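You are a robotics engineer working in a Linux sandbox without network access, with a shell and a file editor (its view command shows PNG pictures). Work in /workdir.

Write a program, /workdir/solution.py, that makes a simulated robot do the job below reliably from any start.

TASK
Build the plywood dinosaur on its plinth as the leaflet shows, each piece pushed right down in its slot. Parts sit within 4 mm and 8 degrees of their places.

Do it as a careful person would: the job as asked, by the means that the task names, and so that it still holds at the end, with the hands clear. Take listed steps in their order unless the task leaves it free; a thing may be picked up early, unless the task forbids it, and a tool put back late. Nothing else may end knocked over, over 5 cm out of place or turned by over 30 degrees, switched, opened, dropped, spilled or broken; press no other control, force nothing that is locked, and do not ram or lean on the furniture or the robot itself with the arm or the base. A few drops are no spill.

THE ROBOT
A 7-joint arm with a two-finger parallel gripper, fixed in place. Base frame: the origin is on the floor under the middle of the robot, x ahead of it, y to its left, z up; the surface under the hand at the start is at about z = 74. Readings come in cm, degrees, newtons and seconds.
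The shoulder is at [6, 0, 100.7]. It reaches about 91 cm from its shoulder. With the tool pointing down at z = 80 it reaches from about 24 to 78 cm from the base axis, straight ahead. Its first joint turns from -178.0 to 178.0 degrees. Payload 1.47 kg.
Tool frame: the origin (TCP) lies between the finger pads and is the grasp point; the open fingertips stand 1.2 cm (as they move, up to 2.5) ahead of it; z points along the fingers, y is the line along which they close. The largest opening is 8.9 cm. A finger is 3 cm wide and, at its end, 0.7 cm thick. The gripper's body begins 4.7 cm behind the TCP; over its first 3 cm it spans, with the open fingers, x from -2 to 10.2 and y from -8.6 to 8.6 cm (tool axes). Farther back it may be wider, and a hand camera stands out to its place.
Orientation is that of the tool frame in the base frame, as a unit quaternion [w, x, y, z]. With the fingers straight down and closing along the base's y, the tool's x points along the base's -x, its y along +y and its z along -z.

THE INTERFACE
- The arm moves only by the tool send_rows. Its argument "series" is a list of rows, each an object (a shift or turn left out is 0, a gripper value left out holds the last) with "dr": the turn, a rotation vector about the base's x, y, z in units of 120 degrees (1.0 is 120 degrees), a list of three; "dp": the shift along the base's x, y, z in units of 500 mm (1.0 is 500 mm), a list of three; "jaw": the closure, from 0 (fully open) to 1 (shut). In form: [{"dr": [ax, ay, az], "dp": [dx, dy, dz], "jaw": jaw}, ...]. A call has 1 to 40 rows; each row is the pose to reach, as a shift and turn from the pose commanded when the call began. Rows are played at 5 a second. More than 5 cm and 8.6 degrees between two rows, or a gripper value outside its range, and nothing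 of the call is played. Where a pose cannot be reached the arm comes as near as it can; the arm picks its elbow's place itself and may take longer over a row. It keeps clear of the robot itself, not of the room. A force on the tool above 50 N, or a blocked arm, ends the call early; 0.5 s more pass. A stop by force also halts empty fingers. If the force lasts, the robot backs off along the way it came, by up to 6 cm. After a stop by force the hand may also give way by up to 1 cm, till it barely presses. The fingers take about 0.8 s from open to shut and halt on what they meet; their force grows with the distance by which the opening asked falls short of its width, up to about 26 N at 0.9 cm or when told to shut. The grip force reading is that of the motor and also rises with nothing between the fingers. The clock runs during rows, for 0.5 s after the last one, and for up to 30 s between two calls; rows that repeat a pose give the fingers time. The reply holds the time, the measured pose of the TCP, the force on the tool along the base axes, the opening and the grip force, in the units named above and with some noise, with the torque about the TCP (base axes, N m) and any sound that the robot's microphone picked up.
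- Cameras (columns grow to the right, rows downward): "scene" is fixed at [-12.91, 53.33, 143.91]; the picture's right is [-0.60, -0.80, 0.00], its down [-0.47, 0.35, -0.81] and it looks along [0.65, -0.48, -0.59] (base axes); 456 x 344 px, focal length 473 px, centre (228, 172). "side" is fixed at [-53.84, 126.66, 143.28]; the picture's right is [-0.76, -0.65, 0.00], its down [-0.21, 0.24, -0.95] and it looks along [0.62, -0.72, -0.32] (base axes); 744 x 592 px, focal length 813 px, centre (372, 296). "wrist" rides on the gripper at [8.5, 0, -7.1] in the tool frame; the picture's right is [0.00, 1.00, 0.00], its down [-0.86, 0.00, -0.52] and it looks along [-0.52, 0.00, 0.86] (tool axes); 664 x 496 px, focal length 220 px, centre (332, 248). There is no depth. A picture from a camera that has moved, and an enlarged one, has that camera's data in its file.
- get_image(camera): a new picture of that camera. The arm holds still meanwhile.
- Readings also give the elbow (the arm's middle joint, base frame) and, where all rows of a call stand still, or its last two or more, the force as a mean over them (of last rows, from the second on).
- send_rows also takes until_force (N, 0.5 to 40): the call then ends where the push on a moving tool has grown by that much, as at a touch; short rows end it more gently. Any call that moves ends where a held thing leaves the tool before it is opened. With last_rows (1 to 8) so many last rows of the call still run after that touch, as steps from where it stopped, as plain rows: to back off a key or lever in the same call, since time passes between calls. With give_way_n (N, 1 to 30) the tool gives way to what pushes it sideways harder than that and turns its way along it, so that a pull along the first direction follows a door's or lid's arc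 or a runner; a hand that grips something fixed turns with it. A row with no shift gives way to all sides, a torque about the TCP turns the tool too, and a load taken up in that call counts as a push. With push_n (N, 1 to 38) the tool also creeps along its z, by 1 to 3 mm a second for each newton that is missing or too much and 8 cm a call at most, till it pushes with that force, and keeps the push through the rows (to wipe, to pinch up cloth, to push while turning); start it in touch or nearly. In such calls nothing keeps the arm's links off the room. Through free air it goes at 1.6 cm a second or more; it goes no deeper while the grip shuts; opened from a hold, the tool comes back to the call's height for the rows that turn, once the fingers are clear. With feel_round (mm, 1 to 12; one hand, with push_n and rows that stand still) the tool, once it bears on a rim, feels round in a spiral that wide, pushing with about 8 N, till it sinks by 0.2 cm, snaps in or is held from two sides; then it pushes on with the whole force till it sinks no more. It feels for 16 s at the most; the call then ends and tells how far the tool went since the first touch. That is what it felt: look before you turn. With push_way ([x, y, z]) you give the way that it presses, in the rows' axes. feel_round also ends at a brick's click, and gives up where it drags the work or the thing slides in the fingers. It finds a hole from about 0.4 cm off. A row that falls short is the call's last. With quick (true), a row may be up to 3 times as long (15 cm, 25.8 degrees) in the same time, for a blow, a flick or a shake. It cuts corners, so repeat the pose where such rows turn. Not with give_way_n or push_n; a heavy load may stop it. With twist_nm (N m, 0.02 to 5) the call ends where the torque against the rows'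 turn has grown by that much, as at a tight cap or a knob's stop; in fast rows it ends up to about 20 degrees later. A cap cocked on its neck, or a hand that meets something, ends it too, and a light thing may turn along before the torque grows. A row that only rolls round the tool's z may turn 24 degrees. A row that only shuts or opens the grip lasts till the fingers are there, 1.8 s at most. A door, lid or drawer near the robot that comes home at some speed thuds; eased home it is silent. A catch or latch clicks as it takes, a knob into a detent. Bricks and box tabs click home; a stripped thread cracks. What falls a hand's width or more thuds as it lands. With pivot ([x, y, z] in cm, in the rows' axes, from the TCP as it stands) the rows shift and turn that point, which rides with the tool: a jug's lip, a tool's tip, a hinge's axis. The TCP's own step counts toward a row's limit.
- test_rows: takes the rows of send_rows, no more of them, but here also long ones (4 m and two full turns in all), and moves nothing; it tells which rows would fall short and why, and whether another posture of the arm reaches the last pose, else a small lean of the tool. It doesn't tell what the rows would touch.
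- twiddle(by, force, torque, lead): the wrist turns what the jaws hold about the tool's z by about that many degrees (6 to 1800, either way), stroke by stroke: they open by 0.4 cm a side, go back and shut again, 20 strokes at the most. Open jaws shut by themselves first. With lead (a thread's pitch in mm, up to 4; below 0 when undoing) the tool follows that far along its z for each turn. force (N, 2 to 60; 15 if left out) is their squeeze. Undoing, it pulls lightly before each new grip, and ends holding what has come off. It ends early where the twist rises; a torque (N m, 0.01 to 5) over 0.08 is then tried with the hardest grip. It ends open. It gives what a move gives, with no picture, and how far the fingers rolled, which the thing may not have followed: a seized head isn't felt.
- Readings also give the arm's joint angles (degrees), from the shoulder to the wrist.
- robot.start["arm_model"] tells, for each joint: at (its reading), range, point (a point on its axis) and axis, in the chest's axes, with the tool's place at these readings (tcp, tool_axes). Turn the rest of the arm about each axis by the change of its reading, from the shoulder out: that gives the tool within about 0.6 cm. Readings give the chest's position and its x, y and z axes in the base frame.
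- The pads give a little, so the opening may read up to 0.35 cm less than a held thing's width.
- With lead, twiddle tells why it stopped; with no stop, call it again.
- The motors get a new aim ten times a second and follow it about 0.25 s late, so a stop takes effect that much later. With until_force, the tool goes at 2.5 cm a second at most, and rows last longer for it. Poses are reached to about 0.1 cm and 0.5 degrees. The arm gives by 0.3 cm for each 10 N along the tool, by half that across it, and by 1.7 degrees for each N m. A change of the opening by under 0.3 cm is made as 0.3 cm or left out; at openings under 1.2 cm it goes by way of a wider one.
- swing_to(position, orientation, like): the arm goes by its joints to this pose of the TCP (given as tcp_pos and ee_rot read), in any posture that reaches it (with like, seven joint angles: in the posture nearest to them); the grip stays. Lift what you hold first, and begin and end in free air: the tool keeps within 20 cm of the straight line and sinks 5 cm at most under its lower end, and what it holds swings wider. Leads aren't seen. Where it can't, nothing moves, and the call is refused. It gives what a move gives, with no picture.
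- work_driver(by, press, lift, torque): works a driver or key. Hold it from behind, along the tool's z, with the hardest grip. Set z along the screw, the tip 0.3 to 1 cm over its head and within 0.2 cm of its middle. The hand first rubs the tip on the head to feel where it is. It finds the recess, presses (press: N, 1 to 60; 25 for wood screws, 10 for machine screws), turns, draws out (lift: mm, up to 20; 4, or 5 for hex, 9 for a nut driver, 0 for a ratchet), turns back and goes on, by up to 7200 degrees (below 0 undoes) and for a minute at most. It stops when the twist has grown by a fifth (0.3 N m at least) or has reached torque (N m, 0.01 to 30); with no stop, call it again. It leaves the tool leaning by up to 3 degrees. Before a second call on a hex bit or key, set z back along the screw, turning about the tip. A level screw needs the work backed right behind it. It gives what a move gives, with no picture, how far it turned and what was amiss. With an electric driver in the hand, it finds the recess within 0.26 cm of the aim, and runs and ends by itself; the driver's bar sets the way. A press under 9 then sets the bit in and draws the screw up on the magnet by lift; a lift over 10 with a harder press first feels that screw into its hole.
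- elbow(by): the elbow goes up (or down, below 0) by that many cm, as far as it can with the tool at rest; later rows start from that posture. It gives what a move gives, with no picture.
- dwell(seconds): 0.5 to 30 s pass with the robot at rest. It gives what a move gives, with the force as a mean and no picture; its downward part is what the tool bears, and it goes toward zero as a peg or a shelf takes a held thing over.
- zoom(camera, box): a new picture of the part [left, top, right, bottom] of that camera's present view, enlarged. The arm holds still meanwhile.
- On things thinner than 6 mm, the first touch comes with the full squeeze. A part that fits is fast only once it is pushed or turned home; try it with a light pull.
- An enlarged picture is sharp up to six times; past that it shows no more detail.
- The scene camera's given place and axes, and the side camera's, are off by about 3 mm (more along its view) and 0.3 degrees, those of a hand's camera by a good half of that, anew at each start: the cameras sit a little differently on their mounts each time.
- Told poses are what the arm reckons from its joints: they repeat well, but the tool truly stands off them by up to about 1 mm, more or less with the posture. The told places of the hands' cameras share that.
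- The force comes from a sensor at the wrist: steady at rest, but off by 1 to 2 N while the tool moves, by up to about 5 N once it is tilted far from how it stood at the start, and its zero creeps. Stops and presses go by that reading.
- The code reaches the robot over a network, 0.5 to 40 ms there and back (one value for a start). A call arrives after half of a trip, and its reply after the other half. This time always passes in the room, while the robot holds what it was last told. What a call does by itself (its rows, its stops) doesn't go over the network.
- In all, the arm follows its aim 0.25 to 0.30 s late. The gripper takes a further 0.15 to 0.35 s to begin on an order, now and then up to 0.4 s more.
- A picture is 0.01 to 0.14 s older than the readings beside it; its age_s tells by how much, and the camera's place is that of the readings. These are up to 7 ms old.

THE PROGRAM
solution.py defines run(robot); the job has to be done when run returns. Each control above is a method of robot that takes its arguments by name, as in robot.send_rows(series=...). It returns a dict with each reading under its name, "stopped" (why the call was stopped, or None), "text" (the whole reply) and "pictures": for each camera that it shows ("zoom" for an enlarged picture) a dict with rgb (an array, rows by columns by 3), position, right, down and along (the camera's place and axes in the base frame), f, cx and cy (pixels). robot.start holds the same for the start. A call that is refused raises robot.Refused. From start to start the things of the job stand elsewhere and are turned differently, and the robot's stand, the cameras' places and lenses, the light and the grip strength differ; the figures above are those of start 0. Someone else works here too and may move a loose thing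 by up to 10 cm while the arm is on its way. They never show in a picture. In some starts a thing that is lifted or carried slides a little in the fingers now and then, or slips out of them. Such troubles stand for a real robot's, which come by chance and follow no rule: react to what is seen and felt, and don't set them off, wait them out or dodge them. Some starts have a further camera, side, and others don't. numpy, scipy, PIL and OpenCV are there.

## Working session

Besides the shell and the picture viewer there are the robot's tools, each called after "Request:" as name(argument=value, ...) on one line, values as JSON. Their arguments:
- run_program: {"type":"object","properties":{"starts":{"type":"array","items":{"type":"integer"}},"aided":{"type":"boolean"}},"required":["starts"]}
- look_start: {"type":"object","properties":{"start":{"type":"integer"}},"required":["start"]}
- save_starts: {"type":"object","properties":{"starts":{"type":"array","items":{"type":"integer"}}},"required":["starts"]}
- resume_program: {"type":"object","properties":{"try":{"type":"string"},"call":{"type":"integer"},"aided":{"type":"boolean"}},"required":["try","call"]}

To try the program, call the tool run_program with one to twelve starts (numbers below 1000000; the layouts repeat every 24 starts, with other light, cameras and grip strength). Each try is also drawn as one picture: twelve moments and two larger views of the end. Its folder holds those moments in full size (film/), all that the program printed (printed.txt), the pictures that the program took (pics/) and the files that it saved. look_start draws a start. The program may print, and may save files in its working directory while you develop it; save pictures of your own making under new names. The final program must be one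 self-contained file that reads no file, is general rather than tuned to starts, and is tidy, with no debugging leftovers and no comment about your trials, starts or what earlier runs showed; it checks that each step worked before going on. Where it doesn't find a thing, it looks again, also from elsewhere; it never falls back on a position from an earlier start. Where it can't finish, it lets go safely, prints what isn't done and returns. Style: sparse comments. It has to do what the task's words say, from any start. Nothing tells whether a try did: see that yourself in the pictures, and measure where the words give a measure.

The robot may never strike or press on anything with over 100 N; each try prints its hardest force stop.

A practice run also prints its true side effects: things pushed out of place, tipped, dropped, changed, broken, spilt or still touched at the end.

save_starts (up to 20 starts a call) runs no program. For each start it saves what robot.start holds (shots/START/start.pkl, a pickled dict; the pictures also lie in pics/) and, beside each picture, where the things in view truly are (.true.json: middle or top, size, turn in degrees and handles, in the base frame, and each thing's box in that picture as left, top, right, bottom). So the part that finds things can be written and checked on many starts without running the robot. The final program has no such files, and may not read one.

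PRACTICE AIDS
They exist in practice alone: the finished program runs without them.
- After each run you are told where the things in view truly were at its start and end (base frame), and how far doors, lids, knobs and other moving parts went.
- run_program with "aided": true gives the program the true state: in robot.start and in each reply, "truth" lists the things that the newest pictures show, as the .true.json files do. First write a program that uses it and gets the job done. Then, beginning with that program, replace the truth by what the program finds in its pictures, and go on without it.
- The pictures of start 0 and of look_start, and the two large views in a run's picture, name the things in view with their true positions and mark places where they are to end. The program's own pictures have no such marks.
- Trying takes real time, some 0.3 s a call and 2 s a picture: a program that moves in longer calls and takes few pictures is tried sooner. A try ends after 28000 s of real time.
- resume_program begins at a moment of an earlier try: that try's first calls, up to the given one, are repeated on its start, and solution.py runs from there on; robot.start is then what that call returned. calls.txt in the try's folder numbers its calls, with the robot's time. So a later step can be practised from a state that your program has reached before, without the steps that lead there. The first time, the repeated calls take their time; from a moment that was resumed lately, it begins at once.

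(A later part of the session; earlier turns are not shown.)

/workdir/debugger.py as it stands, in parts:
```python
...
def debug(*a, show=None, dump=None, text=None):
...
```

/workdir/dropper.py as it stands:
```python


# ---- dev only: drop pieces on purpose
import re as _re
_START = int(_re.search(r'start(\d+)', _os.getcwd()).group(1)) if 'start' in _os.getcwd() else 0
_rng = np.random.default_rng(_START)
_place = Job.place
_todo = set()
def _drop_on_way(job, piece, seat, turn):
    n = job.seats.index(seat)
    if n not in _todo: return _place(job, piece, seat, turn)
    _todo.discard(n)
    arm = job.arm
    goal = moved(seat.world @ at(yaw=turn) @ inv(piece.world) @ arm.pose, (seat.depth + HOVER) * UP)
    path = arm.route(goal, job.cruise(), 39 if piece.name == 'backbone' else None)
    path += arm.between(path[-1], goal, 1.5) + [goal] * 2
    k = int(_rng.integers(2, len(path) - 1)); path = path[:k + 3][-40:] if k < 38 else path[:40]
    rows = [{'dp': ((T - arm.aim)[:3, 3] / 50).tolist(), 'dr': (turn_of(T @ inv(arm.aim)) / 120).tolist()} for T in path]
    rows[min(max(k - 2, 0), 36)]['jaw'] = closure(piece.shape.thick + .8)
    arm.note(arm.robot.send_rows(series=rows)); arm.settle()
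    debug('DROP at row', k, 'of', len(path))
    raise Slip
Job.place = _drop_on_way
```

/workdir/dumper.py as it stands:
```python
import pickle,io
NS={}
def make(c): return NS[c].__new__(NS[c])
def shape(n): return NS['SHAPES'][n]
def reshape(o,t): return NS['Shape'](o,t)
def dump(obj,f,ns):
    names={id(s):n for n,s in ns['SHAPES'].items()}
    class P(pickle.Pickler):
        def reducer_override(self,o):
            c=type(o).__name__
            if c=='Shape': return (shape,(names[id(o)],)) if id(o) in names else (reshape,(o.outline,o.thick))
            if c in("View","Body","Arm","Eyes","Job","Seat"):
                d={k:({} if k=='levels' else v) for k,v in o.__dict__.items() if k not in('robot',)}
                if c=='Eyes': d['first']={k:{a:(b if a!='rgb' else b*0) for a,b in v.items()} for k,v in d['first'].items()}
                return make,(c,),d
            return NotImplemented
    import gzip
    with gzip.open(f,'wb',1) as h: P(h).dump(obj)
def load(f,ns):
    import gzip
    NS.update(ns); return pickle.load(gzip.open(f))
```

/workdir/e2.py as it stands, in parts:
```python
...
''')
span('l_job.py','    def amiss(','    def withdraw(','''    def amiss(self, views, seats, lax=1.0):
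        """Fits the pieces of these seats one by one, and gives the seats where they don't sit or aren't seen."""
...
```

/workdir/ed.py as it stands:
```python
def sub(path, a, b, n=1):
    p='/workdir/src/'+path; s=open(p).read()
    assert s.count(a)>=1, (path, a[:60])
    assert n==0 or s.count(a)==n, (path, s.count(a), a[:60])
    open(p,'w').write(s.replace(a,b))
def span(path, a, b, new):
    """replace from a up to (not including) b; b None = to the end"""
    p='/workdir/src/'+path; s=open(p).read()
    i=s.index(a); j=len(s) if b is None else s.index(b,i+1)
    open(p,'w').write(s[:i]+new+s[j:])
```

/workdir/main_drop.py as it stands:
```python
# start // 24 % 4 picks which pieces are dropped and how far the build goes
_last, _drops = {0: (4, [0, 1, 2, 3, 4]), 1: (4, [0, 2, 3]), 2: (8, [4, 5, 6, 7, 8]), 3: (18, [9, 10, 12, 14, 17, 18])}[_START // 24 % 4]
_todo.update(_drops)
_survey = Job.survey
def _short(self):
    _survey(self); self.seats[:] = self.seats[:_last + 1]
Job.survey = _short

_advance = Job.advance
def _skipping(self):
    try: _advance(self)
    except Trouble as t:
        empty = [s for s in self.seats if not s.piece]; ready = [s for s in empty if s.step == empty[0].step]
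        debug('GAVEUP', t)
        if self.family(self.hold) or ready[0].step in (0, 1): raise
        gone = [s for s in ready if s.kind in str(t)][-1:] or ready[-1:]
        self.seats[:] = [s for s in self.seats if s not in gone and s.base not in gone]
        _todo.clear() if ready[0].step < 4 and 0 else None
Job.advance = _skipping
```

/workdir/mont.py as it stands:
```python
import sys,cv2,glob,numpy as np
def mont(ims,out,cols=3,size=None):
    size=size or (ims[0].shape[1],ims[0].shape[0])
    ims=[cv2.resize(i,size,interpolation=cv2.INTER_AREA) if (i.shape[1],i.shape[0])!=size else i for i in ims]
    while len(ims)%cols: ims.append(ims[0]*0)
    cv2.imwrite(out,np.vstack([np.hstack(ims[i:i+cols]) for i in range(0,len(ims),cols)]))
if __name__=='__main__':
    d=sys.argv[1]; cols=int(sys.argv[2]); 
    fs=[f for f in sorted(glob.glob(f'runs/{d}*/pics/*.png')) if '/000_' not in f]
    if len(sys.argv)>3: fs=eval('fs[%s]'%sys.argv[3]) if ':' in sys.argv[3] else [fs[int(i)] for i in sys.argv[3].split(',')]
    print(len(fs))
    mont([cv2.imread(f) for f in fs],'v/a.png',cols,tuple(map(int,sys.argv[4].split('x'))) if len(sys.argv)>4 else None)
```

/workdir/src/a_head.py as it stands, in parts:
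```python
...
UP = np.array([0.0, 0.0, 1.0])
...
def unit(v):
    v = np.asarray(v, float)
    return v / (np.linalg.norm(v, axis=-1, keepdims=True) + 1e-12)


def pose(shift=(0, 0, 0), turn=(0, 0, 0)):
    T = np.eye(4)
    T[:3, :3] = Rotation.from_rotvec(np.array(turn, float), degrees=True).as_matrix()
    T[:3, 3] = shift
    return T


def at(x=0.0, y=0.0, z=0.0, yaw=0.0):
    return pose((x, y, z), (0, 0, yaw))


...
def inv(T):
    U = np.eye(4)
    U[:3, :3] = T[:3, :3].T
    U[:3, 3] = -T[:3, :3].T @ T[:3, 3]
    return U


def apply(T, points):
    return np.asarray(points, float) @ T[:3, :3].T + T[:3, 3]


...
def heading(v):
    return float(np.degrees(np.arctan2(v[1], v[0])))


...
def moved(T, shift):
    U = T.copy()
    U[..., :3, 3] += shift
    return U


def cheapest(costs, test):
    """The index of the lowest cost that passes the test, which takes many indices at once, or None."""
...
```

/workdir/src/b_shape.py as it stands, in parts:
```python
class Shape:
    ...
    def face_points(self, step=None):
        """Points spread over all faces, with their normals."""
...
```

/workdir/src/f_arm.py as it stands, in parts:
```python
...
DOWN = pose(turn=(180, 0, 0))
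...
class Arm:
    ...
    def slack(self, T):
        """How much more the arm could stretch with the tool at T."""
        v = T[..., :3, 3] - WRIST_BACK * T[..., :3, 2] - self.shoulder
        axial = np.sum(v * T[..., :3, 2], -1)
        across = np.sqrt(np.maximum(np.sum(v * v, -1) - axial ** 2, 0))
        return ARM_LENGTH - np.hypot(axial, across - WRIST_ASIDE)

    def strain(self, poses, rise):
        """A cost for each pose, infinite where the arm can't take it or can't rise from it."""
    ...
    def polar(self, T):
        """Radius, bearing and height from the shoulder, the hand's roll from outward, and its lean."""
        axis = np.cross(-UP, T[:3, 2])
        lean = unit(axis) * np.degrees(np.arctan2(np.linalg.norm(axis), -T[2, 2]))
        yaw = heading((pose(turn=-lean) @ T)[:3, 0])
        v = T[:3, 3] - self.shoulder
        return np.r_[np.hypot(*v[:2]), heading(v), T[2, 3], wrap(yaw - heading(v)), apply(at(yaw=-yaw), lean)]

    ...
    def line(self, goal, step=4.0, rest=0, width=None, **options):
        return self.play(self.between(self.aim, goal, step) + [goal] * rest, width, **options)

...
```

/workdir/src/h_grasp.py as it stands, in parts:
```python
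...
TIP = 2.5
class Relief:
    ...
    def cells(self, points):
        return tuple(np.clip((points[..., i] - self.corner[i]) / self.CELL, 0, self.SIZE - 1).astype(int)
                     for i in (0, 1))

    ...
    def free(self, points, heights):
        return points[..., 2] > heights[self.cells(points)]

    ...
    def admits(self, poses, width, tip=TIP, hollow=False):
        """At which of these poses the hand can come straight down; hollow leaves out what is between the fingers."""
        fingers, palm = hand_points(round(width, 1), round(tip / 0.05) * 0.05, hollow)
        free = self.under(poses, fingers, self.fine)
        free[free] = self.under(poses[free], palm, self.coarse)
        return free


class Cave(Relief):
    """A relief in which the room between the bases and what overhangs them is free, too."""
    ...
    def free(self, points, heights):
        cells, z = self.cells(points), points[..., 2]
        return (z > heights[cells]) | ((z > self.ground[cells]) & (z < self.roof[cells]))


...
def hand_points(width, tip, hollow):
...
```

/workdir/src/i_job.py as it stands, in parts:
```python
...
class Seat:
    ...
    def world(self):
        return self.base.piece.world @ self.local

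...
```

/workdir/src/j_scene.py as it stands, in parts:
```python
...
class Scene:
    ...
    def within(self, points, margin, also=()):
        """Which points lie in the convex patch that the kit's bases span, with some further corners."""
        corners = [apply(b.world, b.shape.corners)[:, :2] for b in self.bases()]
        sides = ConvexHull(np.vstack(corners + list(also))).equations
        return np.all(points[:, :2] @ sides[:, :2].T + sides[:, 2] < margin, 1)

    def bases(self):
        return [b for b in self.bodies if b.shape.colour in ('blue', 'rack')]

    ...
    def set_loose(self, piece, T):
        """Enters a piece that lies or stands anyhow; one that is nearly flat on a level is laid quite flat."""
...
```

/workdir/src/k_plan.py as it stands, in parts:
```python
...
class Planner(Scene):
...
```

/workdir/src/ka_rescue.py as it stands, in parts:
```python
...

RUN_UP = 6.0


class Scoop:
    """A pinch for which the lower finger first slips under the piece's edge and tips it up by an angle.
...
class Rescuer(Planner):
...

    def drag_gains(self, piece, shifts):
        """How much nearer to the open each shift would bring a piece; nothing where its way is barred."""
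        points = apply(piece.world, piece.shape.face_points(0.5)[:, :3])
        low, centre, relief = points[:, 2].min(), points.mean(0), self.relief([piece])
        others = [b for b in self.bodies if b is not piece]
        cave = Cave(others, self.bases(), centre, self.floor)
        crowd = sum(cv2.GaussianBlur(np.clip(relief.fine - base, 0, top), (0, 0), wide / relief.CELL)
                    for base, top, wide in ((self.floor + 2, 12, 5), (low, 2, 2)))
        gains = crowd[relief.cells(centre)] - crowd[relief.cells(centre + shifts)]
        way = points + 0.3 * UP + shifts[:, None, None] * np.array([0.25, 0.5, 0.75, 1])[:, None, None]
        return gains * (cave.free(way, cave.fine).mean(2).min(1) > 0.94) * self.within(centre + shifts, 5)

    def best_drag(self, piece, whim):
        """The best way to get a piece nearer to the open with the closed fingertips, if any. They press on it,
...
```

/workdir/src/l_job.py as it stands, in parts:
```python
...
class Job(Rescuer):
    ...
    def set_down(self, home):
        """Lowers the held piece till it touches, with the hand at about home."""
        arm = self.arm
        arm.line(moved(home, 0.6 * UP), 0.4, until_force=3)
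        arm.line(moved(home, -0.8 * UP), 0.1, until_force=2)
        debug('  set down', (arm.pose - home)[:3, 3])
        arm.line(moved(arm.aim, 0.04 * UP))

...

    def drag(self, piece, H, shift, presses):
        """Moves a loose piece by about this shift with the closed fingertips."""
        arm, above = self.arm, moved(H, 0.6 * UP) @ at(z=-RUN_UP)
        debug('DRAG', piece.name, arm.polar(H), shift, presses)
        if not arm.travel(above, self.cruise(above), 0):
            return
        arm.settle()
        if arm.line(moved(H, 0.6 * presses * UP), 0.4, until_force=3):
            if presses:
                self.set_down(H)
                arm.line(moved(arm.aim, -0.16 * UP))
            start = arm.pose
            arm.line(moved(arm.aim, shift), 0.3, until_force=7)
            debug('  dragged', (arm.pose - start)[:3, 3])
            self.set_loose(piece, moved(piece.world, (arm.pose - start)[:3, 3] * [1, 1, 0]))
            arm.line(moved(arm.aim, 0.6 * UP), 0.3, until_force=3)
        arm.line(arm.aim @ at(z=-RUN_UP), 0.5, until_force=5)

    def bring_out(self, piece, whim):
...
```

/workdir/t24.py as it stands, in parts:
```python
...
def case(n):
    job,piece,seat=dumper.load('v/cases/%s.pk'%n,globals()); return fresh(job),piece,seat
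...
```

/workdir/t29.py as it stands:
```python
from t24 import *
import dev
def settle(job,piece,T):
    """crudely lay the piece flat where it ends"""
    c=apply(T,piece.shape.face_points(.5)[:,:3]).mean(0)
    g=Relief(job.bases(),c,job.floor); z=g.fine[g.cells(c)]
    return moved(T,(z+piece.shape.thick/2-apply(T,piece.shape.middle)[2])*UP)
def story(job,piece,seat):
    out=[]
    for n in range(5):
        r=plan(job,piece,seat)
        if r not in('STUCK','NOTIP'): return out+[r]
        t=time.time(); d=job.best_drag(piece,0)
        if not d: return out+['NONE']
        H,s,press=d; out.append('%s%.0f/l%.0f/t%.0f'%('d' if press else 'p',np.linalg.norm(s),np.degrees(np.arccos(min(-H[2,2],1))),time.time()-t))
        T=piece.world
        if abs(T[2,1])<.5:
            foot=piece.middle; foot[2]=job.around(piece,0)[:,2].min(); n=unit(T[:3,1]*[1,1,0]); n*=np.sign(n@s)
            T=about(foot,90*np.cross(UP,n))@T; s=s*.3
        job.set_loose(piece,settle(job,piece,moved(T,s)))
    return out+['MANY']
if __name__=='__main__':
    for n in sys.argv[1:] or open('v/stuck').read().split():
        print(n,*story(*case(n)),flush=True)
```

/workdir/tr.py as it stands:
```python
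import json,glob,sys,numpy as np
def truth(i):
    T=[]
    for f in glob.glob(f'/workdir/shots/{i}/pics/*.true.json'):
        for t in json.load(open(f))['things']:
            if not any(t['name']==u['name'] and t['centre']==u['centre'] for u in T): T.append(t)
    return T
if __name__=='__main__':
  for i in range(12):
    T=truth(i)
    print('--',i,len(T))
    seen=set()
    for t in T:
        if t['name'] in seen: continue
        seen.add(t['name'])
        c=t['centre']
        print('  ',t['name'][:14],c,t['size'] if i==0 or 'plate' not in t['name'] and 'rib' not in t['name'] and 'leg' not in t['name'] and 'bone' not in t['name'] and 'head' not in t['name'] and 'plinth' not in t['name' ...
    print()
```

```bash
cd /workdir && cat > t33.py <<'EOF'
from t24 import *
import dev
dev.debug=lambda *a,**k: print(' ',*a)
for n in sys.argv[1:]:
    job,piece,seat=case(n); P=job.bodies[0].world
    c=apply(inv(P),piece.middle); sh=apply(inv(P),job.arm.shoulder)
    print(n,piece.name,'in plinth',c,'normal',P[:3,:3].T@piece.world[:3,1],'shoulder',sh[:2],[ (b.name,apply(inv(P),b.middle)[:2]) for b in job.bodies if b.name in('leaflet','backbone rack')])
    job.best_drag(piece,0)
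    old=Planner.strain; Planner.strain=lambda s,p,r: s.arm.strain(p,r); print('  no region limit'); job.best_drag(piece,0)
    Planner.strain=lambda s,p,r: np.zeros(len(p)); print('  no strain'); d=job.best_drag(piece,0); Planner.strain=old
    if d: print('  ',apply(inv(P),apply(d[0],[0,0,TIP])),P[:3,:3].T@d[0][:3,2],job.arm.polar(d[0]),P[:3,:3].T@d[1],d[2],job.arm.slack(d[0]))
EOF
python3 t33.py 033_179_071_3 038_175_120_7 043_175_045_1 043_175_081_5 043_177_058_5 043_177_103_8
```

```text
033_179_071_3 orange plate in plinth [-13.13   0.61   4.83] normal [ 0.01 -1.    0.  ] shoulder [-24.33 -52.86] [('backbone rack', array([-13.8 , -16.32])), ('leaflet', array([ 9.37, 24.87]))]
  drags 65 18 None
  no region limit
  drags 71 18 None
  no strain
  drags 375 18 None
038_175_120_7 orange plate in plinth [9.02 2.34 2.29] normal [-0.  0.  1.] shoulder [  1.19 -53.36] [('backbone rack', array([-10.56, -18.05]))]
  drags 0 29 None
  no region limit
  drags 0 29 None
  no strain
  drags 425 29 (np.float64(1.2313693629523166), np.float64(1.0463710888400073))
   [10.04  2.58  3.51] [-0.25 -0.52 -0.82] [ 58.01  36.18  79.35 -16.18  -0.    35.     0.  ] [2.86 2.8  0.  ] True -0.5984761611835268
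043_175_045_1 yellow plate in plinth [0.6  1.48 2.52] normal [-0.   -0.01  1.  ] shoulder [  1.21 -53.21] [('backbone rack', array([-10.61, -17.91])), ('leaflet', array([ 4.34, 23.86]))]
  drags 0 28 None
  no region limit
  drags 0 28 None
  no strain
  drags 0 28 None
043_175_081_5 orange plate in plinth [11.48  1.17  5.06] normal [ 0.11  0.99 -0.  ] shoulder [  1.18 -53.36] [('backbone rack', array([-10.58, -18.04])), ('leaflet', array([ 4.46, 23.71]))]
  drags 60 29 None
  no region limit
  drags 39 29 None
  no strain
  drags 331 29 None
043_177_058_5 yellow plate in plinth [13.28  1.4   2.27] normal [-0.  0. -1.] shoulder [  3.7  -47.62] [('backbone rack', array([ -6.88, -20.6 ])), ('leaflet', array([ 1.21, 24.33]))]
  drags 4 31 None
  no region limit
  drags 4 31 None
  no strain
  drags 17 31 (np.float64(2.051691675004136), np.float64(0.7325118955857147))
   [14.92  0.24  3.49] [ 0.02 -0.57 -0.82] [  50.54  -15.04   79.56 -164.96   -0.    -35.      0.  ] [ 7.82  1.7  -0.  ] True 6.7648481572878225
043_177_103_8 tail spikes in plinth [12.52 -2.61  3.87] normal [-0.3   0.95 -0.  ] shoulder [  3.81 -47.62] [('backbone rack', array([ -6.73, -20.59])), ('leaflet', array([ 1.2 , 24.33]))]
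  drags 67 5 None
  no region limit
  drags 53 5 None
  no strain
  drags 127 5 None
```

```bash
cd /workdir && cat > t34.py <<'EOF'
from t24 import *
n=sys.argv[1]; x,y,yaw,lean=[float(a) for a in sys.argv[2:6]]
job,piece,seat=case(n); P=job.bodies[0].world
relief=job.relief([piece]); cave=Cave([b for b in job.bodies if b is not piece],job.bases(),piece.middle,job.floor)
for roll in range(0,360,90):
    H=P@at(x,y,2.6,yaw)@pose(turn=(0,lean,0))@at(-(0.7 if roll%180 else 1.6),0,0,roll)@DOWN@at(z=-TIP)
    print('roll',roll,job.arm.polar(H),job.strain(H[None],0),job.strain((H@at(z=-6))[None],8),job.arm.slack(H))
    f,p=hand_points(0,2.5,False)
    for tag,r,T in (('cave',cave,H),('cave3',cave,moved(H,.3*UP)@at(z=-3)),('top',relief,moved(H,.6*UP)@at(z=-6))):
        for pts,h in ((f,r.fine),(p,r.coarse)):
            w=apply(T,pts); bad=~r.free(w,h)
            if bad.any(): print('   ',tag,len(pts),bad.sum(),pts[bad].mean(0),apply(inv(P),w[bad]).mean(0))
EOF
python3 t34.py 043_177_058_5 13.3 2.4 -90 35;  python3 t34.py 043_177_058_5 13.3 2.4 90 35; python3 t34.py 043_175_045_1 0 0.5 90 58;  python3 t34.py 043_175_045_1 0 0.5 -90 58
```

```text
roll 0 [  50.81  -13.17   79.59 -169.1     0.01   35.      0.  ] [inf] [inf] 33.81356976581614
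    cave 681 67 [-0.39  2.24 -5.42] [11.06 -0.51 10.23]
    cave3 252 2 [ 0.39  0.85 -0.3 ] [12.45  0.07  8.35]
    cave3 681 38 [-0.45  2.03 -3.2 ] [11.27 -0.91 11.21]
    top 252 55 [0.01 0.02 1.9 ] [13.28 -0.09  9.52]
    top 681 5 [-0.5   3.64 -2.4 ] [ 9.66 -2.13 13.33]
roll 90 [ 50.09 -13.33  79.07 -78.94  35.    -0.01   0.  ] [0.58] [1.07] 34.43110376802922
    cave 681 54 [-0.66 -0.41 -5.43] [12.64 -1.24  9.74]
    cave3 252 9 [-0.84 -0.66 -0.22] [12.46  0.24  8.36]
    cave3 681 20 [-0.33 -1.46 -2.16] [12.97 -0.22 10.41]
    top 252 59 [-0.03 -0.68  2.18] [13.27 -0.09  9.17]
    top 681 2 [-0.65 -1.8  -0.7 ] [12.65 -0.83 12.17]
roll 180 [ 50.81 -13.17  79.59  10.9   -0.01 -35.     0.  ] [0.36] [0.85] 33.81356976581614
    cave 681 66 [ 0.35 -2.33 -5.44] [10.97 -0.55 10.22]
    cave3 252 2 [-0.39 -0.85 -0.3 ] [12.45  0.07  8.35]
    cave3 681 38 [ 0.37 -2.07 -3.24] [11.23 -1.   11.18]
    top 252 55 [-0.01 -0.02  1.9 ] [13.28 -0.09  9.52]
    top 681 5 [ 0.54 -3.64 -2.4 ] [ 9.66 -2.1  13.36]
roll 270 [ 50.09 -13.33  79.07 101.06 -35.     0.01   0.  ] [0.61] [1.11] 34.431103768029224
    cave 681 52 [ 2.6   0.11 -5.21] [10.7  -1.36  9.38]
    cave3 252 9 [ 0.84  0.66 -0.22] [12.46  0.24  8.36]
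    cave3 681 26 [ 2.2   1.24 -3.07] [11.1  -0.92 11.03]
    top 252 59 [0.03 0.68 2.18] [13.27 -0.09  9.17]
    top 681 2 [ 0.65  1.8  -0.7 ] [12.65 -0.83 12.17]
roll 0 [ 51.05 -13.12  79.59  10.83  -0.01  35.     0.  ] [1.59] [inf] 6.034165413221835
    cave 681 5 [-1.72 -5.22 -4.51] [ 8.08  3.7  10.24]
    top 681 1 [ 10.7   1.5 -12. ] [14.8  21.61 14.77]
roll 90 [ 51.78 -12.96  79.07 100.68  35.     0.01   0.  ] [1.74] [inf] 5.332710299007736
    cave 681 3 [ 3.57 -4.03 -4.17] [ 9.73  2.35 10.78]
roll 180 [  51.05  -13.12   79.59 -169.17    0.01  -35.      0.  ] [inf] [inf] 6.034165413221835
    cave 681 5 [ 1.88  5.22 -4.51] [ 8.08  3.57 10.34]
roll 270 [ 51.78 -12.96  79.07 -79.32 -35.    -0.01   0.  ] [1.71] [inf] 5.332710299007736
    cave 681 2 [ 0.   5.3 -3.2] [13.3   0.75 10.71]
roll 0 [55.   46.75 79.08 -1.25  0.04 57.99  0.  ] [inf] [inf] -7.045072173276793
    cave 252 8 [-1.65  0.    1.23] [-0.   -0.14  6.03]
    cave 681 100 [  4.85   0.29 -19.48] [ 0.29 20.87 11.49]
    cave3 681 98 [  5.44   0.03 -20.43] [ 0.03 24.53 13.39]
    top 681 106 [  5.5   -0.06 -18.66] [-0.06 25.6  14.29]
roll 90 [55.48 46.74 78.31 88.76 57.99 -0.04  0.  ] [inf] [inf] -7.548167416627109
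    cave 681 114 [ -0.02   3.64 -20.4 ] [ 0.02 21.48 12.25]
    cave3 681 113 [ -0.02   4.38 -21.54] [ 0.02 25.38 14.1 ]
    top 681 112 [ -0.02   4.23 -19.88] [ 0.02 26.44 15.24]
roll 180 [ 55.    46.75  79.08 178.75  -0.04 -57.99   0.  ] [inf] [inf] -7.045072173276793
    cave 252 8 [1.65 0.   1.23] [-0.   -0.14  6.03]
    cave 681 102 [ -3.05  -0.22 -18.78] [ 0.22 19.32 12.65]
    cave3 681 83 [ -4.61  -0.03 -22.35] [ 0.03 25.71 15.11]
    top 681 84 [ -4.46   0.08 -21.07] [-0.08 27.09 16.45]
roll 270 [ 55.48  46.74  78.31 -91.24 -57.99   0.04   0.  ] [inf] [inf] -7.548167416627109
    cave 681 114 [  0.04  -3.64 -20.39] [ 0.04 21.47 12.24]
    cave3 681 114 [  0.    -4.3  -21.38] [ 0.   25.21 14.1 ]
    top 681 112 [  0.02  -4.23 -19.88] [ 0.02 26.44 15.24]
roll 0 [ 52.46  46.82  79.08 178.64  -0.04  58.01   0.  ] [inf] [inf] 33.59254792975649
    cave 252 10 [-1.52  0.   -0.07] [-0.   -0.03  6.61]
    cave 681 54 [-0.44 -0.57 -4.9 ] [ 0.57 -4.69  8.25]
    cave3 252 12 [-1.56  0.    2.75] [-0.   -0.16  7.03]
    cave3 681 13 [ 1.61  0.34 -3.02] [-0.34 -6.73  7.41]
roll 90 [ 51.98  46.83  78.31 -91.37  58.01   0.04   0.  ] [2.24] [3.] 33.63399506883344
    cave 681 35 [ 0.06 -3.21 -4.86] [ 0.06 -3.67  9.81]
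    cave3 681 9 [ 0.21 -3.36 -2.89] [ 0.21 -4.46 10.79]
roll 180 [ 52.46  46.82  79.08  -1.36   0.04 -58.01   0.  ] [2.02] [2.78] 33.59254792975649
    cave 252 10 [ 1.52  0.   -0.07] [-0.   -0.03  6.61]
    cave 681 49 [ 2.1   0.66 -4.3 ] [ 0.66 -3.31  9.34]
    cave3 252 12 [1.56 0.   2.75] [-0.   -0.16  7.03]
    cave3 681 10 [ 1.16 -0.44 -2.09] [-0.45 -4.47  9.26]
roll 270 [ 51.98  46.83  78.31  88.63 -58.01  -0.04   0.  ] [2.23] [3.] 33.63399506883344
    cave 681 36 [ 0.1   3.14 -4.77] [-0.1  -3.63  9.71]
    cave3 681 11 [ 0.19  3.56 -3.13] [-0.19 -4.56 11.08]
```

```bash
cd /workdir && cat > e1.py <<'EOF'
from ed import *
sub('ka_rescue.py', '''RUN_UP = 6.0


''', '')
span('ka_rescue.py', '    def drag_gains(', None, '''    def drag_gains(self, piece, shifts, cave):
        """How much nearer to the open each shift would bring a piece; nothing where its way is barred.
        One that stands upright always gains a little, as it falls over."""
        points = apply(piece.world, piece.shape.face_points(0.5)[:, :3])
        low, centre = points[:, 2].min(), points.mean(0)
        crowd = sum(cv2.GaussianBlur(np.clip(cave.fine - base, 0, top), (0, 0), wide / cave.CELL)
                    for base, top, wide in ((self.floor + 2, 12, 5), (low, 2, 2)))
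        gains = crowd[cave.cells(centre)] - crowd[cave.cells(centre + shifts)]
        gains = np.maximum(gains, 0.05 * (abs(piece.world[2, 1]) < 0.5))
        way = points + 0.3 * UP + shifts[:, None, None] * np.array([0.25, 0.5, 0.75, 1])[:, None, None]
        return gains * (cave.free(way, cave.fine).mean(2).min(1) > 0.94) * self.within(centre + shifts, 5)

    def run_ups(self, relief, cave, hands):
        """How far behind each pose the shut hand has to come down to go forward to it; infinite where it can't."""
        runs, i = np.full(len(hands), np.inf), np.flatnonzero(np.isfinite(self.strain(hands, 0)))
        for back in np.arange(0, 7.6, 1.5):
            poses = moved(hands[i], 0.6 * (back > 0) * UP) @ at(z=-back)
            free = cave.admits(poses, 0)
            i, poses = i[free], poses[free]
            out = relief.admits(poses, 0) & np.isfinite(self.strain(poses, 7)) & (back > 0)
            runs[i[out]], i = back, i[~out]
        return runs

    def best_drag(self, piece, whim):
        """The best way to get a piece nearer to the open with the closed fingertips, if any. They press on it,
        or push where it stands upright. Gives the hand's pose at the touch, the shift, whether they press,
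        and the run-ups before and after."""
        relief, T = self.relief([piece]), piece.world
        cave = Cave([b for b in self.bodies if b is not piece], self.bases(), piece.middle, self.floor)
        p = piece.shape.face_points(0.4)
        points, normals = apply(T, p[:, :3]), p[:, 3:] @ T[:3, :3].T
        shifts = np.array([apply(at(yaw=a), [r, 0, 0]) for r in (2, 4, 8) for a in range(0, 360, 20)])
        gains = self.drag_gains(piece, shifts, cave)
        high = points[:, 2] > points[:, 2].min() + 1.5
        touched = self.rng.permutation(np.flatnonzero((normals[:, 2] > 0.7) | ((normals[:, 2] > -0.3) & high)))[:80]
        tips = np.array([at(yaw=a) @ pose(turn=(0, lean, 0)) @ at(*edge, yaw=roll) @ DOWN @ at(z=-TIP)
                         for a in range(0, 360, 20) for lean in (0, 15, 27, 38, 48, 58) for roll in range(0, 360, 90)
                         for edge in [(-(0.7 if roll % 180 else 1.6) * (lean > 0), 0, 0)]])
        i, j = [k.ravel() for k in np.meshgrid(touched, np.arange(len(tips)))]
        presses = normals[i, 2] > 0.7
        hands = moved(tips[j], points[i] + 1.2 * normals[i] * ~presses[:, None])
        runs = np.concatenate([self.run_ups(relief, cave, part) for part in np.array_split(hands, 20)])
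        i, presses, hands, runs = [a[np.isfinite(runs)] for a in (i, presses, hands, runs)]
        lever, ways = (points[i] - points.mean(0))[:, None] * [1, 1, 0], unit(shifts)
        costs = ((self.strain(hands, 0) + 8 * (1 + hands[:, 2, 2]))[:, None]
                 + np.abs(np.cross(lever, ways)[..., 2]) - 0.5 * np.sum(lever * ways, 2)
                 + np.where(gains > 0.03, 1 / np.maximum(gains, 0.03), np.inf))
        level = cave.ground[cave.cells(points[i, None] + shifts)] > cave.ground[cave.cells(points[i, None])] - 0.5
        costs[~np.where(presses[:, None], level, normals[i] @ shifts.T < -1.8)] = np.inf

        def test(h, s):
            way = [cave.admits(moved(hands[h], part * shifts[s]), 0) for part in (0.2, 0.4, 0.6, 0.8)]
            return np.all(way, 0) & np.isfinite(self.run_ups(relief, cave, moved(hands[h], shifts[s])))

        best = cheapest(costs + whim * self.rng.random(costs.shape), test)
        debug('drags', len(i), int((gains > 0.03).sum()), best and (costs[best], gains[best[1]]))
        if best:
            H, shift = hands[best[0]], shifts[best[1]]
            return H, shift, presses[best[0]], self.run_ups(relief, cave, np.array([H, moved(H, shift)]))


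''')
sub('l_job.py', 'def drag(self, piece, H, shift, presses):', 'def drag(self, piece, H, shift, presses, runs):')
sub('l_job.py', 'moved(H, 0.6 * UP) @ at(z=-RUN_UP)', 'moved(H, 0.6 * UP) @ at(z=-runs[0])')
sub('l_job.py', '''        if arm.line(moved(H, 0.6 * presses * UP), 0.4, until_force=3):
            if presses:
                self.set_down(H)
                arm.line(moved(arm.aim, -0.16 * UP))
            start = arm.pose
            arm.line(moved(arm.aim, shift), 0.3, until_force=7)
            debug('  dragged', (arm.pose - start)[:3, 3])
            self.set_loose(piece, moved(piece.world, (arm.pose - start)[:3, 3] * [1, 1, 0]))
            arm.line(moved(arm.aim, 0.6 * UP), 0.3, until_force=3)
        arm.line(arm.aim @ at(z=-RUN_UP), 0.5, until_force=5)
''', '''        if not arm.line(moved(H, 0.6 * presses * UP), 0.4, until_force=3):
            arm.line(above, 0.5)
            return
        if presses:
            self.set_down(H)
            arm.line(moved(arm.aim, -0.16 * UP))
        start = arm.pose
        arrived = arm.line(moved(arm.aim, shift), 0.3, until_force=7)
        debug('  dragged', (arm.pose - start)[:3, 3])
        self.set_loose(piece, moved(piece.world, (arm.pose - start)[:3, 3] * [1, 1, 0]))
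        arm.line(moved(arm.aim, 0.6 * UP), 0.3)
        arm.line(arm.aim @ at(z=-(runs[1] if arrived else max(runs))), 0.5, until_force=5)
''')
EOF
python3 e1.py; sed -i 's/H,s,press=d;/H,s,press,_=d;/' t29.py;  timeout 560 python3 t29.py
```

```text
033_176_063_3 d8/l0/t1 C3
033_177_046_1 TIP
033_177_053_2 d8/l15/t1 C7
033_179_071_3 NONE
033_193_026_5 d8/l0/t1 C7
038_175_120_7 d2/l38/t1 d2/l27/t1 C9
038_176_071_5 p8/l38/t1 d8/l15/t0 C3
038_177_043_1 d8/l0/t1 C5
038_177_050_2 d4/l48/t1 C10
038_177_064_4 d8/l27/t1 C4
old54 S11
old55 d4/l48/t1 C6
043_175_045_1 NONE
043_175_081_5 NONE
043_177_056_4 C9
043_177_058_5 d4/l27/t1 d4/l27/t1 d2/l0/t1 C6
043_177_103_8 NONE
```

```bash
cd /workdir && cat > t35.py <<'EOF'
from t24 import *
import dev,inspect
for n in sys.argv[1:]:
    job,piece,seat=case(n); P=job.bodies[0].world
    def dbg(*a,**k):
        L=sys._getframe(1).f_locals
        print(n,a,'presses',L['presses'].sum(),'finite',np.isfinite(L['costs']).sum())
        H=L['hands']; 
        for k in np.random.default_rng(0).permutation(len(H))[:7]: print('   tip',apply(inv(P),apply(H[k],[0,0,TIP])),'z',P[:3,:3].T@H[k,:3,2],'n',P[:3,:3].T@L['normals'][L['i'][k]],np.isfinite(L['costs'][k]).sum())
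        print('   gains',(L['gains'].reshape(3,18)>0.03).astype(int), heading(P[:3,0]))
    dev.debug=dbg; job.best_drag(piece,0)
EOF
python3 t35.py 033_179_071_3 043_175_081_5 043_177_103_8
```

```text
033_179_071_3 ('drags', 0, 18, None) presses 0 finite 0
   gains [[0 0 0 1 1 1 1 1 0 0 0 0 0 0 0 0 0 0]
 [0 0 0 1 1 1 1 1 0 0 0 0 0 0 0 0 0 0]
 [0 0 0 1 1 1 1 1 0 0 0 1 1 1 0 0 0 0]] -18.852203525268074
043_175_081_5 ('drags', 28, 36, None) presses 0 finite 140
   tip [11.23  2.43  5.69] z [-0.56 -0.25 -0.79] n [ 0.11  0.99 -0.  ] 5
   tip [12.29  2.01  6.38] z [ 0.11 -0.44 -0.89] n [ 0.11  0.99 -0.  ] 5
   tip [9.64 2.6  6.49] z [-0.56 -0.25 -0.79] n [ 0.11  0.99 -0.  ] 5
   tip [10.44  2.52  7.29] z [-0.56 -0.25 -0.79] n [ 0.11  0.99 -0.  ] 5
   tip [11.24  2.43  5.29] z [-0.56 -0.25 -0.79] n [ 0.11  0.99 -0.  ] 5
   tip [11.89  2.06  7.58] z [ 0.11 -0.44 -0.89] n [ 0.11  0.99 -0.  ] 5
   tip [10.84  2.48  6.89] z [-0.56 -0.25 -0.79] n [ 0.11  0.99 -0.  ] 5
   gains [[1 1 1 1 1 1 1 1 0 0 0 0 1 1 1 1 1 1]
 [1 1 1 1 1 1 1 0 0 0 0 0 1 1 1 1 1 1]
 [1 1 1 1 1 0 0 0 0 0 0 0 0 0 1 1 1 1]] -44.40017843181755
043_177_103_8 ('drags', 51, 10, None) presses 5 finite 25
   tip [15.1  -2.97  7.57] z [-0.32  0.78 -0.53] n [ 0.3  -0.95  0.  ] 0
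   tip [14.85 -2.97  7.41] z [-0.03  0.74 -0.67] n [ 0.3  -0.95  0.  ] 0
   tip [15.23 -2.95  7.57] z [-0.04  0.85 -0.53] n [ 0.3  -0.95  0.  ] 0
   tip [15.22 -2.85  7.49] z [-0.03  0.74 -0.67] n [ 0.3  -0.95  0.  ] 0
   tip [14.94 -3.04  7.09] z [-0.04  0.85 -0.53] n [ 0.3  -0.95  0.  ] 0
   tip [15.06 -2.88  7.49] z [-0.28  0.69 -0.67] n [ 0.3  -0.95  0.  ] 0
   tip [15.35 -2.96  7.57] z [ 0.26  0.81 -0.53] n [ 0.3  -0.95  0.  ] 0
   gains [[0 0 0 1 1 1 0 0 0 0 0 0 0 1 1 1 0 0]
 [0 0 0 0 1 1 0 0 0 0 0 0 0 0 1 0 0 0]
 [0 0 0 0 0 0 0 0 0 0 0 0 0 0 1 0 0 0]] -92.3713841907176
```

```bash
cd /workdir && cat > e1.py <<'EOF'
from ed import *
sub('ka_rescue.py', 'for r in (2, 4, 8) for a', 'for r in (1, 2, 4, 8) for a')
sub('ka_rescue.py', 'shifts.T < -1.8)', 'shifts.T < -0.9)')
sub('ka_rescue.py', 'points[i] + 1.2 * normals[i]', 'points[i] + normals[i]')
EOF
python3 e1.py; timeout 560 python3 t29.py;  cat dropper.py main_drop.py > v/m.py; sh build.sh dev v/m.py
```

```text
033_176_063_3 d8/l0/t1 C3
033_177_046_1 TIP
033_177_053_2 d8/l15/t1 C7
033_179_071_3 NONE
033_193_026_5 d8/l0/t1 C7
038_175_120_7 d1/l38/t1 d1/l38/t1 C10
038_176_071_5 p8/l38/t1 C12
038_177_043_1 d8/l0/t1 C5
038_177_050_2 d4/l48/t1 C10
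038_177_064_4 d8/l27/t1 C4
old54 S11
old55 d4/l48/t1 C6
043_175_045_1 NONE
043_175_081_5 NONE
043_177_056_4 C9
043_177_058_5 d4/l27/t1 d4/l27/t1 d2/l0/t1 C6
043_177_103_8 d1/l58/t0 C11
```

Request:
run_program(starts=[177,194,168,169,170,171], aided=true)

```text
start 177: the program ran to its end; ended at 1853 s after 932 calls; force stops 0; side effects: none; picture: runs/045_start177/film.png
truly, at the start (base frame, cm): dinosaur plinth middle [53.8, 1.9, 75.0], turned -92.0 degrees; narrow leg piece middle [57.2, 38.0, 78.8], turned -83.0 degrees; wide leg piece middle [58.5, 26.5, 78.8], turned -83.0 degrees; backbone piece middle [34.3, 3.9, 79.4], turned -82.0 degrees; head piece middle [31.0, 29.6, 75.7], turned -153.0 degrees; small rib piece middle [44.4, 36.0, 78.3], turned -83.0 degrees; yellow back plate middle [41.7, -23.7, 77.1], turned -88.0 degrees; yellow back plate middle [47.5, -30.9, 77.1], turned -88.0 degrees; large rib piece middle [50.8, 37.0, 79.0], turned -83.0 degrees; orange back plate middle [42.0, -31.2, 77.7], turned -88.0 degrees; orange back plate middle [47.2, -23.5, 77.7], turned -88.0 degrees; large rib piece middle [52.1, 25.5, 79.0], turned -83.0 degrees; orange back plate middle [47.9, -38.4, 77.7], turned -88.0 degrees; orange back plate middle [53.0, -30.7, 77.7], turned -88.0 degrees; small rib piece middle [45.6, 25.1, 78.3], turned -83.0 degrees; yellow back plate middle [42.4, -38.7, 77.1], turned -88.0 degrees
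truly, at the end (base frame, cm): dinosaur plinth middle [53.1, 1.9, 75.0], turned -95.0 degrees; narrow leg piece middle [54.0, 11.9, 78.8], turned 175.0 degrees; wide leg piece middle [52.6, -3.1, 78.8], turned 175.0 degrees; backbone piece middle [52.9, 0.0, 84.3], turned -95.0 degrees; head piece middle [54.7, 20.8, 84.8], turned -95.0 degrees; small rib piece middle [53.7, 9.3, 84.8], turned 175.0 degrees; yellow back plate middle [50.6, -5.5, 89.3], turned -96.0 degrees; yellow back plate middle [55.5, 9.2, 88.2], turned -94.0 degrees; large rib piece middle [53.3, 4.4, 85.8], turned 175.0 degrees; orange back plate middle [55.1, 4.2, 90.5], turned -95.0 degrees; orange back plate middle [54.7, -0.8, 90.9], turned 86.0 degrees; large rib piece middle [52.9, -0.6, 86.2], turned 175.0 degrees; orange back plate middle [51.5, 4.6, 90.5], turned 85.0 degrees; orange back plate middle [51.1, -0.5, 90.9], turned 86.0 degrees; small rib piece middle [52.4, -5.6, 85.9], turned 175.0 degrees; yellow back plate middle [51.9, 9.5, 88.2], turned -95.0 degrees
The dinosaur is built.

start 194: the program ran to its end; ended at 881 s after 449 calls; force stops 0; side effects: none; picture: runs/045_start194/film.png
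truly, at the start (base frame, cm): dinosaur plinth middle [46.2, 35.3, 75.0], turned -48.0 degrees; narrow leg piece middle [23.1, 64.7, 78.8], turned -38.0 degrees; wide leg piece middle [32.1, 57.6, 78.8], turned -38.0 degrees; backbone piece middle [30.5, 19.4, 79.4], turned -42.0 degrees; head piece middle [11.3, 47.3, 75.7], turned 76.0 degrees; small rib piece middle [15.4, 54.2, 78.3], turned -38.0 degrees; yellow back plate middle [59.5, 14.1, 77.1], turned -50.0 degrees; yellow back plate middle [68.6, 11.8, 77.1], turned -50.0 degrees; large rib piece middle [19.2, 59.5, 79.0], turned -38.0 degrees; orange back plate middle [64.3, 8.3, 77.7], turned -50.0 degrees; orange back plate middle [63.8, 17.6, 77.7], turned -50.0 degrees; large rib piece middle [28.3, 52.3, 79.0], turned -38.0 degrees; orange back plate middle [73.3, 6.1, 77.7], turned -50.0 degrees; orange back plate middle [72.8, 15.3, 77.7], turned -50.0 degrees; small rib piece middle [24.0, 47.4, 78.3], turned -38.0 degrees; yellow back plate middle [69.1, 2.5, 77.1], turned -50.0 degrees
truly, at the end (base frame, cm): dinosaur plinth middle [46.2, 35.4, 75.0], turned -48.0 degrees; narrow leg piece middle [39.5, 42.8, 78.8], turned -138.0 degrees; wide leg piece middle [49.6, 31.6, 78.8], turned -138.0 degrees; backbone piece middle [47.5, 33.9, 84.3], turned -48.0 degrees; head piece middle [33.5, 49.4, 84.8], turned -48.0 degrees; small rib piece middle [15.4, 54.2, 78.3], turned -38.0 degrees; yellow back plate middle [59.5, 14.1, 77.1], turned -50.0 degrees; yellow back plate middle [68.6, 11.8, 77.1], turned -50.0 degrees; large rib piece middle [19.2, 59.5, 79.0], turned -38.0 degrees; orange back plate middle [64.3, 8.3, 77.7], turned -50.0 degrees; orange back plate middle [63.6, 17.8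, 77.7], turned -50.0 degrees; large rib piece middle [28.3, 52.3, 79.0], turned -38.0 degrees; orange back plate middle [73.3, 6.1, 77.7], turned -50.0 degrees; orange back plate middle [72.9, 15.2, 77.7], turned -50.0 degrees; small rib piece middle [24.0, 47.4, 78.3], turned -38.0 degrees; yellow back plate middle [69.1, 2.5, 77.1], turned -50.0 degrees
The dinosaur is built.

start 168: the program ran to its end; ended at 2270 s after 1188 calls; force stops 1, the hardest at 50 N; side effects: none; picture: runs/045_start168/film.png
truly, at the start (base frame, cm): dinosaur plinth middle [53.1, -3.6, 75.0], turned -111.0 degrees; narrow leg piece middle [59.4, 34.3, 78.8], turned -108.0 degrees; wide leg piece middle [55.9, 23.3, 78.8], turned -108.0 degrees; backbone piece middle [30.5, -7.4, 79.4], turned -99.0 degrees; head piece middle [34.3, 21.7, 75.7], turned -84.0 degrees; small rib piece middle [46.8, 37.7, 78.3], turned -108.0 degrees; yellow back plate middle [44.9, -28.6, 77.1], turned -86.0 degrees; yellow back plate middle [50.9, -35.7, 77.1], turned -86.0 degrees; large rib piece middle [53.1, 36.0, 79.0], turned -108.0 degrees; orange back plate middle [45.4, -36.1, 77.7], turned -86.0 degrees; orange back plate middle [50.4, -28.2, 77.7], turned -86.0 degrees; large rib piece middle [49.6, 25.0, 79.0], turned -108.0 degrees; orange back plate middle [51.4, -43.2, 77.7], turned -86.0 degrees; orange back plate middle [56.4, -35.3, 77.7], turned -86.0 degrees; small rib piece middle [43.5, 27.2, 78.3], turned -108.0 degrees; yellow back plate middle [46.0, -43.6, 77.1], turned -86.0 degrees
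truly, at the end (base frame, cm): dinosaur plinth middle [53.0, -3.6, 75.0], turned -111.0 degrees; narrow leg piece middle [56.7, 5.8, 78.8], turned 159.0 degrees; wide leg piece middle [51.2, -8.2, 78.8], turned 159.0 degrees; backbone piece middle [52.4, -5.3, 84.3], turned -111.0 degrees; head piece middle [59.9, 14.2, 84.8], turned -111.0 degrees; small rib piece middle [55.8, 3.4, 84.8], turned 159.0 degrees; yellow back plate middle [48.6, -9.9, 89.3], turned 68.0 degrees; yellow back plate middle [57.5, 2.8, 88.2], turned -111.0 degrees; large rib piece middle [54.0, -1.2, 85.8], turned 159.0 degrees; orange back plate middle [55.7, -1.9, 90.5], turned -111.0 degrees; orange back plate middle [53.8, -6.5, 90.9], turned 69.0 degrees; large rib piece middle [52.1, -5.9, 86.2], turned 159.0 degrees; orange back plate middle [52.3, -0.6, 90.5], turned 69.0 degrees; orange back plate middle [50.4, -5.2, 90.9], turned 69.0 degrees; small rib piece middle [50.3, -10.6, 85.9], turned 159.0 degrees; yellow back plate middle [54.1, 4.1, 88.2], turned -111.0 degrees
The dinosaur is built.

start 169: the program ran to its end; ended at 1466 s after 771 calls; force stops 0; side effects: none; picture: runs/045_start169/film.png
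truly, at the start (base frame, cm): dinosaur plinth middle [40.7, 45.9, 75.0], turned -62.0 degrees; narrow leg piece middle [20.8, 81.6, 78.8], turned -46.0 degrees; wide leg piece middle [28.8, 73.4, 78.8], turned -46.0 degrees; backbone piece middle [30.9, 29.9, 79.4], turned -47.0 degrees; head piece middle [18.5, 54.9, 75.7], turned -125.0 degrees; small rib piece middle [11.8, 72.3, 78.3], turned -46.0 degrees; yellow back plate middle [53.4, 24.6, 77.1], turned -61.0 degrees; yellow back plate middle [61.8, 20.8, 77.1], turned -61.0 degrees; large rib piece middle [16.2, 77.0, 79.0], turned -46.0 degrees; orange back plate middle [57.0, 18.1, 77.7], turned -61.0 degrees; orange back plate middle [58.1, 27.3, 77.7], turned -61.0 degrees; large rib piece middle [24.3, 68.6, 79.0], turned -46.0 degrees; orange back plate middle [65.5, 14.3, 77.7], turned -61.0 degrees; orange back plate middle [66.6, 23.5, 77.7], turned -61.0 degrees; small rib piece middle [19.4, 64.3, 78.3], turned -46.0 degrees; yellow back plate middle [60.7, 11.6, 77.1], turned -61.0 degrees
truly, at the end (base frame, cm): dinosaur plinth middle [40.7, 45.9, 75.0], turned -62.0 degrees; narrow leg piece middle [36.0, 54.7, 78.8], turned -152.0 degrees; wide leg piece middle [43.1, 41.5, 78.8], turned -152.0 degrees; backbone piece middle [41.6, 44.2, 84.3], turned -62.0 degrees; head piece middle [31.7, 62.6, 84.8], turned -62.0 degrees; small rib piece middle [37.2, 52.5, 84.8], turned -151.0 degrees; yellow back plate middle [45.8, 40.1, 89.4], turned 118.0 degrees; yellow back plate middle [38.7, 53.4, 88.3], turned -61.0 degrees; large rib piece middle [41.9, 43.7, 86.2], turned -152.0 degrees; orange back plate middle [41.1, 49.0, 90.5], turned 118.0 degrees; orange back plate middle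 [57.7, 48.1, 74.3], turned 26.0 degrees; large rib piece middle [39.5, 48.1, 85.8], turned -152.0 degrees; orange back plate middle [37.9, 47.3, 90.5], turned 119.0 degrees; orange back plate middle [40.1, 42.8, 90.8], turned 119.0 degrees; small rib piece middle [44.2, 39.3, 85.9], turned -152.0 degrees; yellow back plate middle [35.6, 51.6, 88.2], turned -61.0 degrees
The dinosaur is built.

start 170: the program ran to its end; ended at 1770 s after 934 calls; force stops 0; side effects: none; picture: runs/045_start170/film.png
truly, at the start (base frame, cm): dinosaur plinth middle [46.2, 35.3, 75.0], turned -48.0 degrees; narrow leg piece middle [23.1, 64.7, 78.8], turned -38.0 degrees; wide leg piece middle [32.1, 57.6, 78.8], turned -38.0 degrees; backbone piece middle [30.5, 19.4, 79.4], turned -42.0 degrees; head piece middle [11.3, 47.3, 75.7], turned 76.0 degrees; small rib piece middle [15.4, 54.2, 78.3], turned -38.0 degrees; yellow back plate middle [59.5, 14.1, 77.1], turned -50.0 degrees; yellow back plate middle [68.6, 11.8, 77.1], turned -50.0 degrees; large rib piece middle [19.2, 59.5, 79.0], turned -38.0 degrees; orange back plate middle [64.3, 8.3, 77.7], turned -50.0 degrees; orange back plate middle [63.8, 17.6, 77.7], turned -50.0 degrees; large rib piece middle [28.3, 52.3, 79.0], turned -38.0 degrees; orange back plate middle [73.3, 6.1, 77.7], turned -50.0 degrees; orange back plate middle [72.8, 15.3, 77.7], turned -50.0 degrees; small rib piece middle [24.0, 47.4, 78.3], turned -38.0 degrees; yellow back plate middle [69.1, 2.5, 77.1], turned -50.0 degrees
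truly, at the end (base frame, cm): dinosaur plinth middle [46.2, 35.3, 75.0], turned -48.0 degrees; narrow leg piece middle [39.5, 42.8, 78.8], turned -138.0 degrees; wide leg piece middle [49.6, 31.6, 78.8], turned -138.0 degrees; backbone piece middle [47.5, 33.9, 84.3], turned -48.0 degrees; head piece middle [33.4, 49.4, 84.8], turned -48.0 degrees; small rib piece middle [41.2, 40.9, 84.8], turned -138.0 degrees; yellow back plate middle [42.5, 42.1, 88.2], turned 132.0 degrees; yellow back plate middle [39.8, 39.7, 88.2], turned 131.0 degrees; large rib piece middle [44.5, 37.2, 85.8], turned -138.0 degrees; orange back plate middle [45.9, 38.4, 90.5], turned 132.0 degrees; orange back plate middle [49.2, 34.7, 90.9], turned -48.0 degrees; large rib piece middle [47.9, 33.5, 86.2], turned -138.0 degrees; orange back plate middle [43.2, 36.0, 90.5], turned -49.0 degrees; orange back plate middle [46.6, 32.3, 90.9], turned -48.0 degrees; small rib piece middle [51.2, 29.8, 85.9], turned -134.0 degrees; yellow back plate middle [54.2, 45.5, 74.3], turned -111.0 degrees
The dinosaur is built.

start 171: the program ran to its end; ended at 2783 s after 1296 calls; force stops 0; side effects: none; picture: runs/045_start171/film.png
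truly, at the start (base frame, cm): dinosaur plinth middle [50.6, 37.2, 75.0], turned 143.0 degrees; narrow leg piece middle [29.8, 71.0, 78.8], turned -43.0 degrees; wide leg piece middle [38.3, 63.2, 78.8], turned -43.0 degrees; backbone piece middle [36.8, 30.1, 79.4], turned -46.0 degrees; head piece middle [18.7, 36.1, 75.7], turned -73.0 degrees; small rib piece middle [21.4, 61.1, 78.3], turned -43.0 degrees; yellow back plate middle [58.8, 16.2, 77.1], turned -53.0 degrees; yellow back plate middle [67.7, 13.6, 77.1], turned -53.0 degrees; large rib piece middle [25.6, 66.0, 79.0], turned -43.0 degrees; orange back plate middle [63.4, 10.2, 77.7], turned -53.0 degrees; orange back plate middle [63.2, 19.5, 77.7], turned -53.0 degrees; large rib piece middle [34.1, 58.2, 79.0], turned -43.0 degrees; orange back plate middle [72.3, 7.6, 77.7], turned -53.0 degrees; orange back plate middle [72.1, 16.9, 77.7], turned -53.0 degrees; small rib piece middle [29.5, 53.6, 78.3], turned -43.0 degrees; yellow back plate middle [67.9, 4.3, 77.1], turned -53.0 degrees
truly, at the end (base frame, cm): dinosaur plinth middle [50.6, 37.2, 75.0], turned 143.0 degrees; narrow leg piece middle [58.6, 31.2, 78.8], turned -127.0 degrees; wide leg piece middle [46.6, 40.2, 78.8], turned -127.0 degrees; backbone piece middle [49.1, 38.4, 84.3], turned 143.0 degrees; head piece middle [65.7, 25.7, 84.8], turned 143.0 degrees; small rib piece middle [56.6, 32.7, 84.8], turned -126.0 degrees; yellow back plate middle [45.7, 43.2, 89.3], turned -37.0 degrees; yellow back plate middle [55.5, 31.3, 88.3], turned 144.0 degrees; large rib piece middle [52.6, 35.7, 85.8], turned -128.0 degrees; orange back plate middle [49.8, 40.3, 90.8], turned -37.0 degrees; large rib piece middle [48.6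, 38.7, 86.2], turned -127.0 degrees; orange back plate middle [53.7, 37.2, 90.5], turned -37.0 degrees; orange back plate middle [51.5, 34.3, 90.5], turned -38.0 degrees; small rib piece middle [44.6, 41.8, 85.9], turned -127.0 degrees; yellow back plate middle [57.6, 34.2, 88.2], turned 141.0 degrees; yellow back plate middle [43.5, 40.4, 89.4], turned -37.0 degrees
The dinosaur is built.
```

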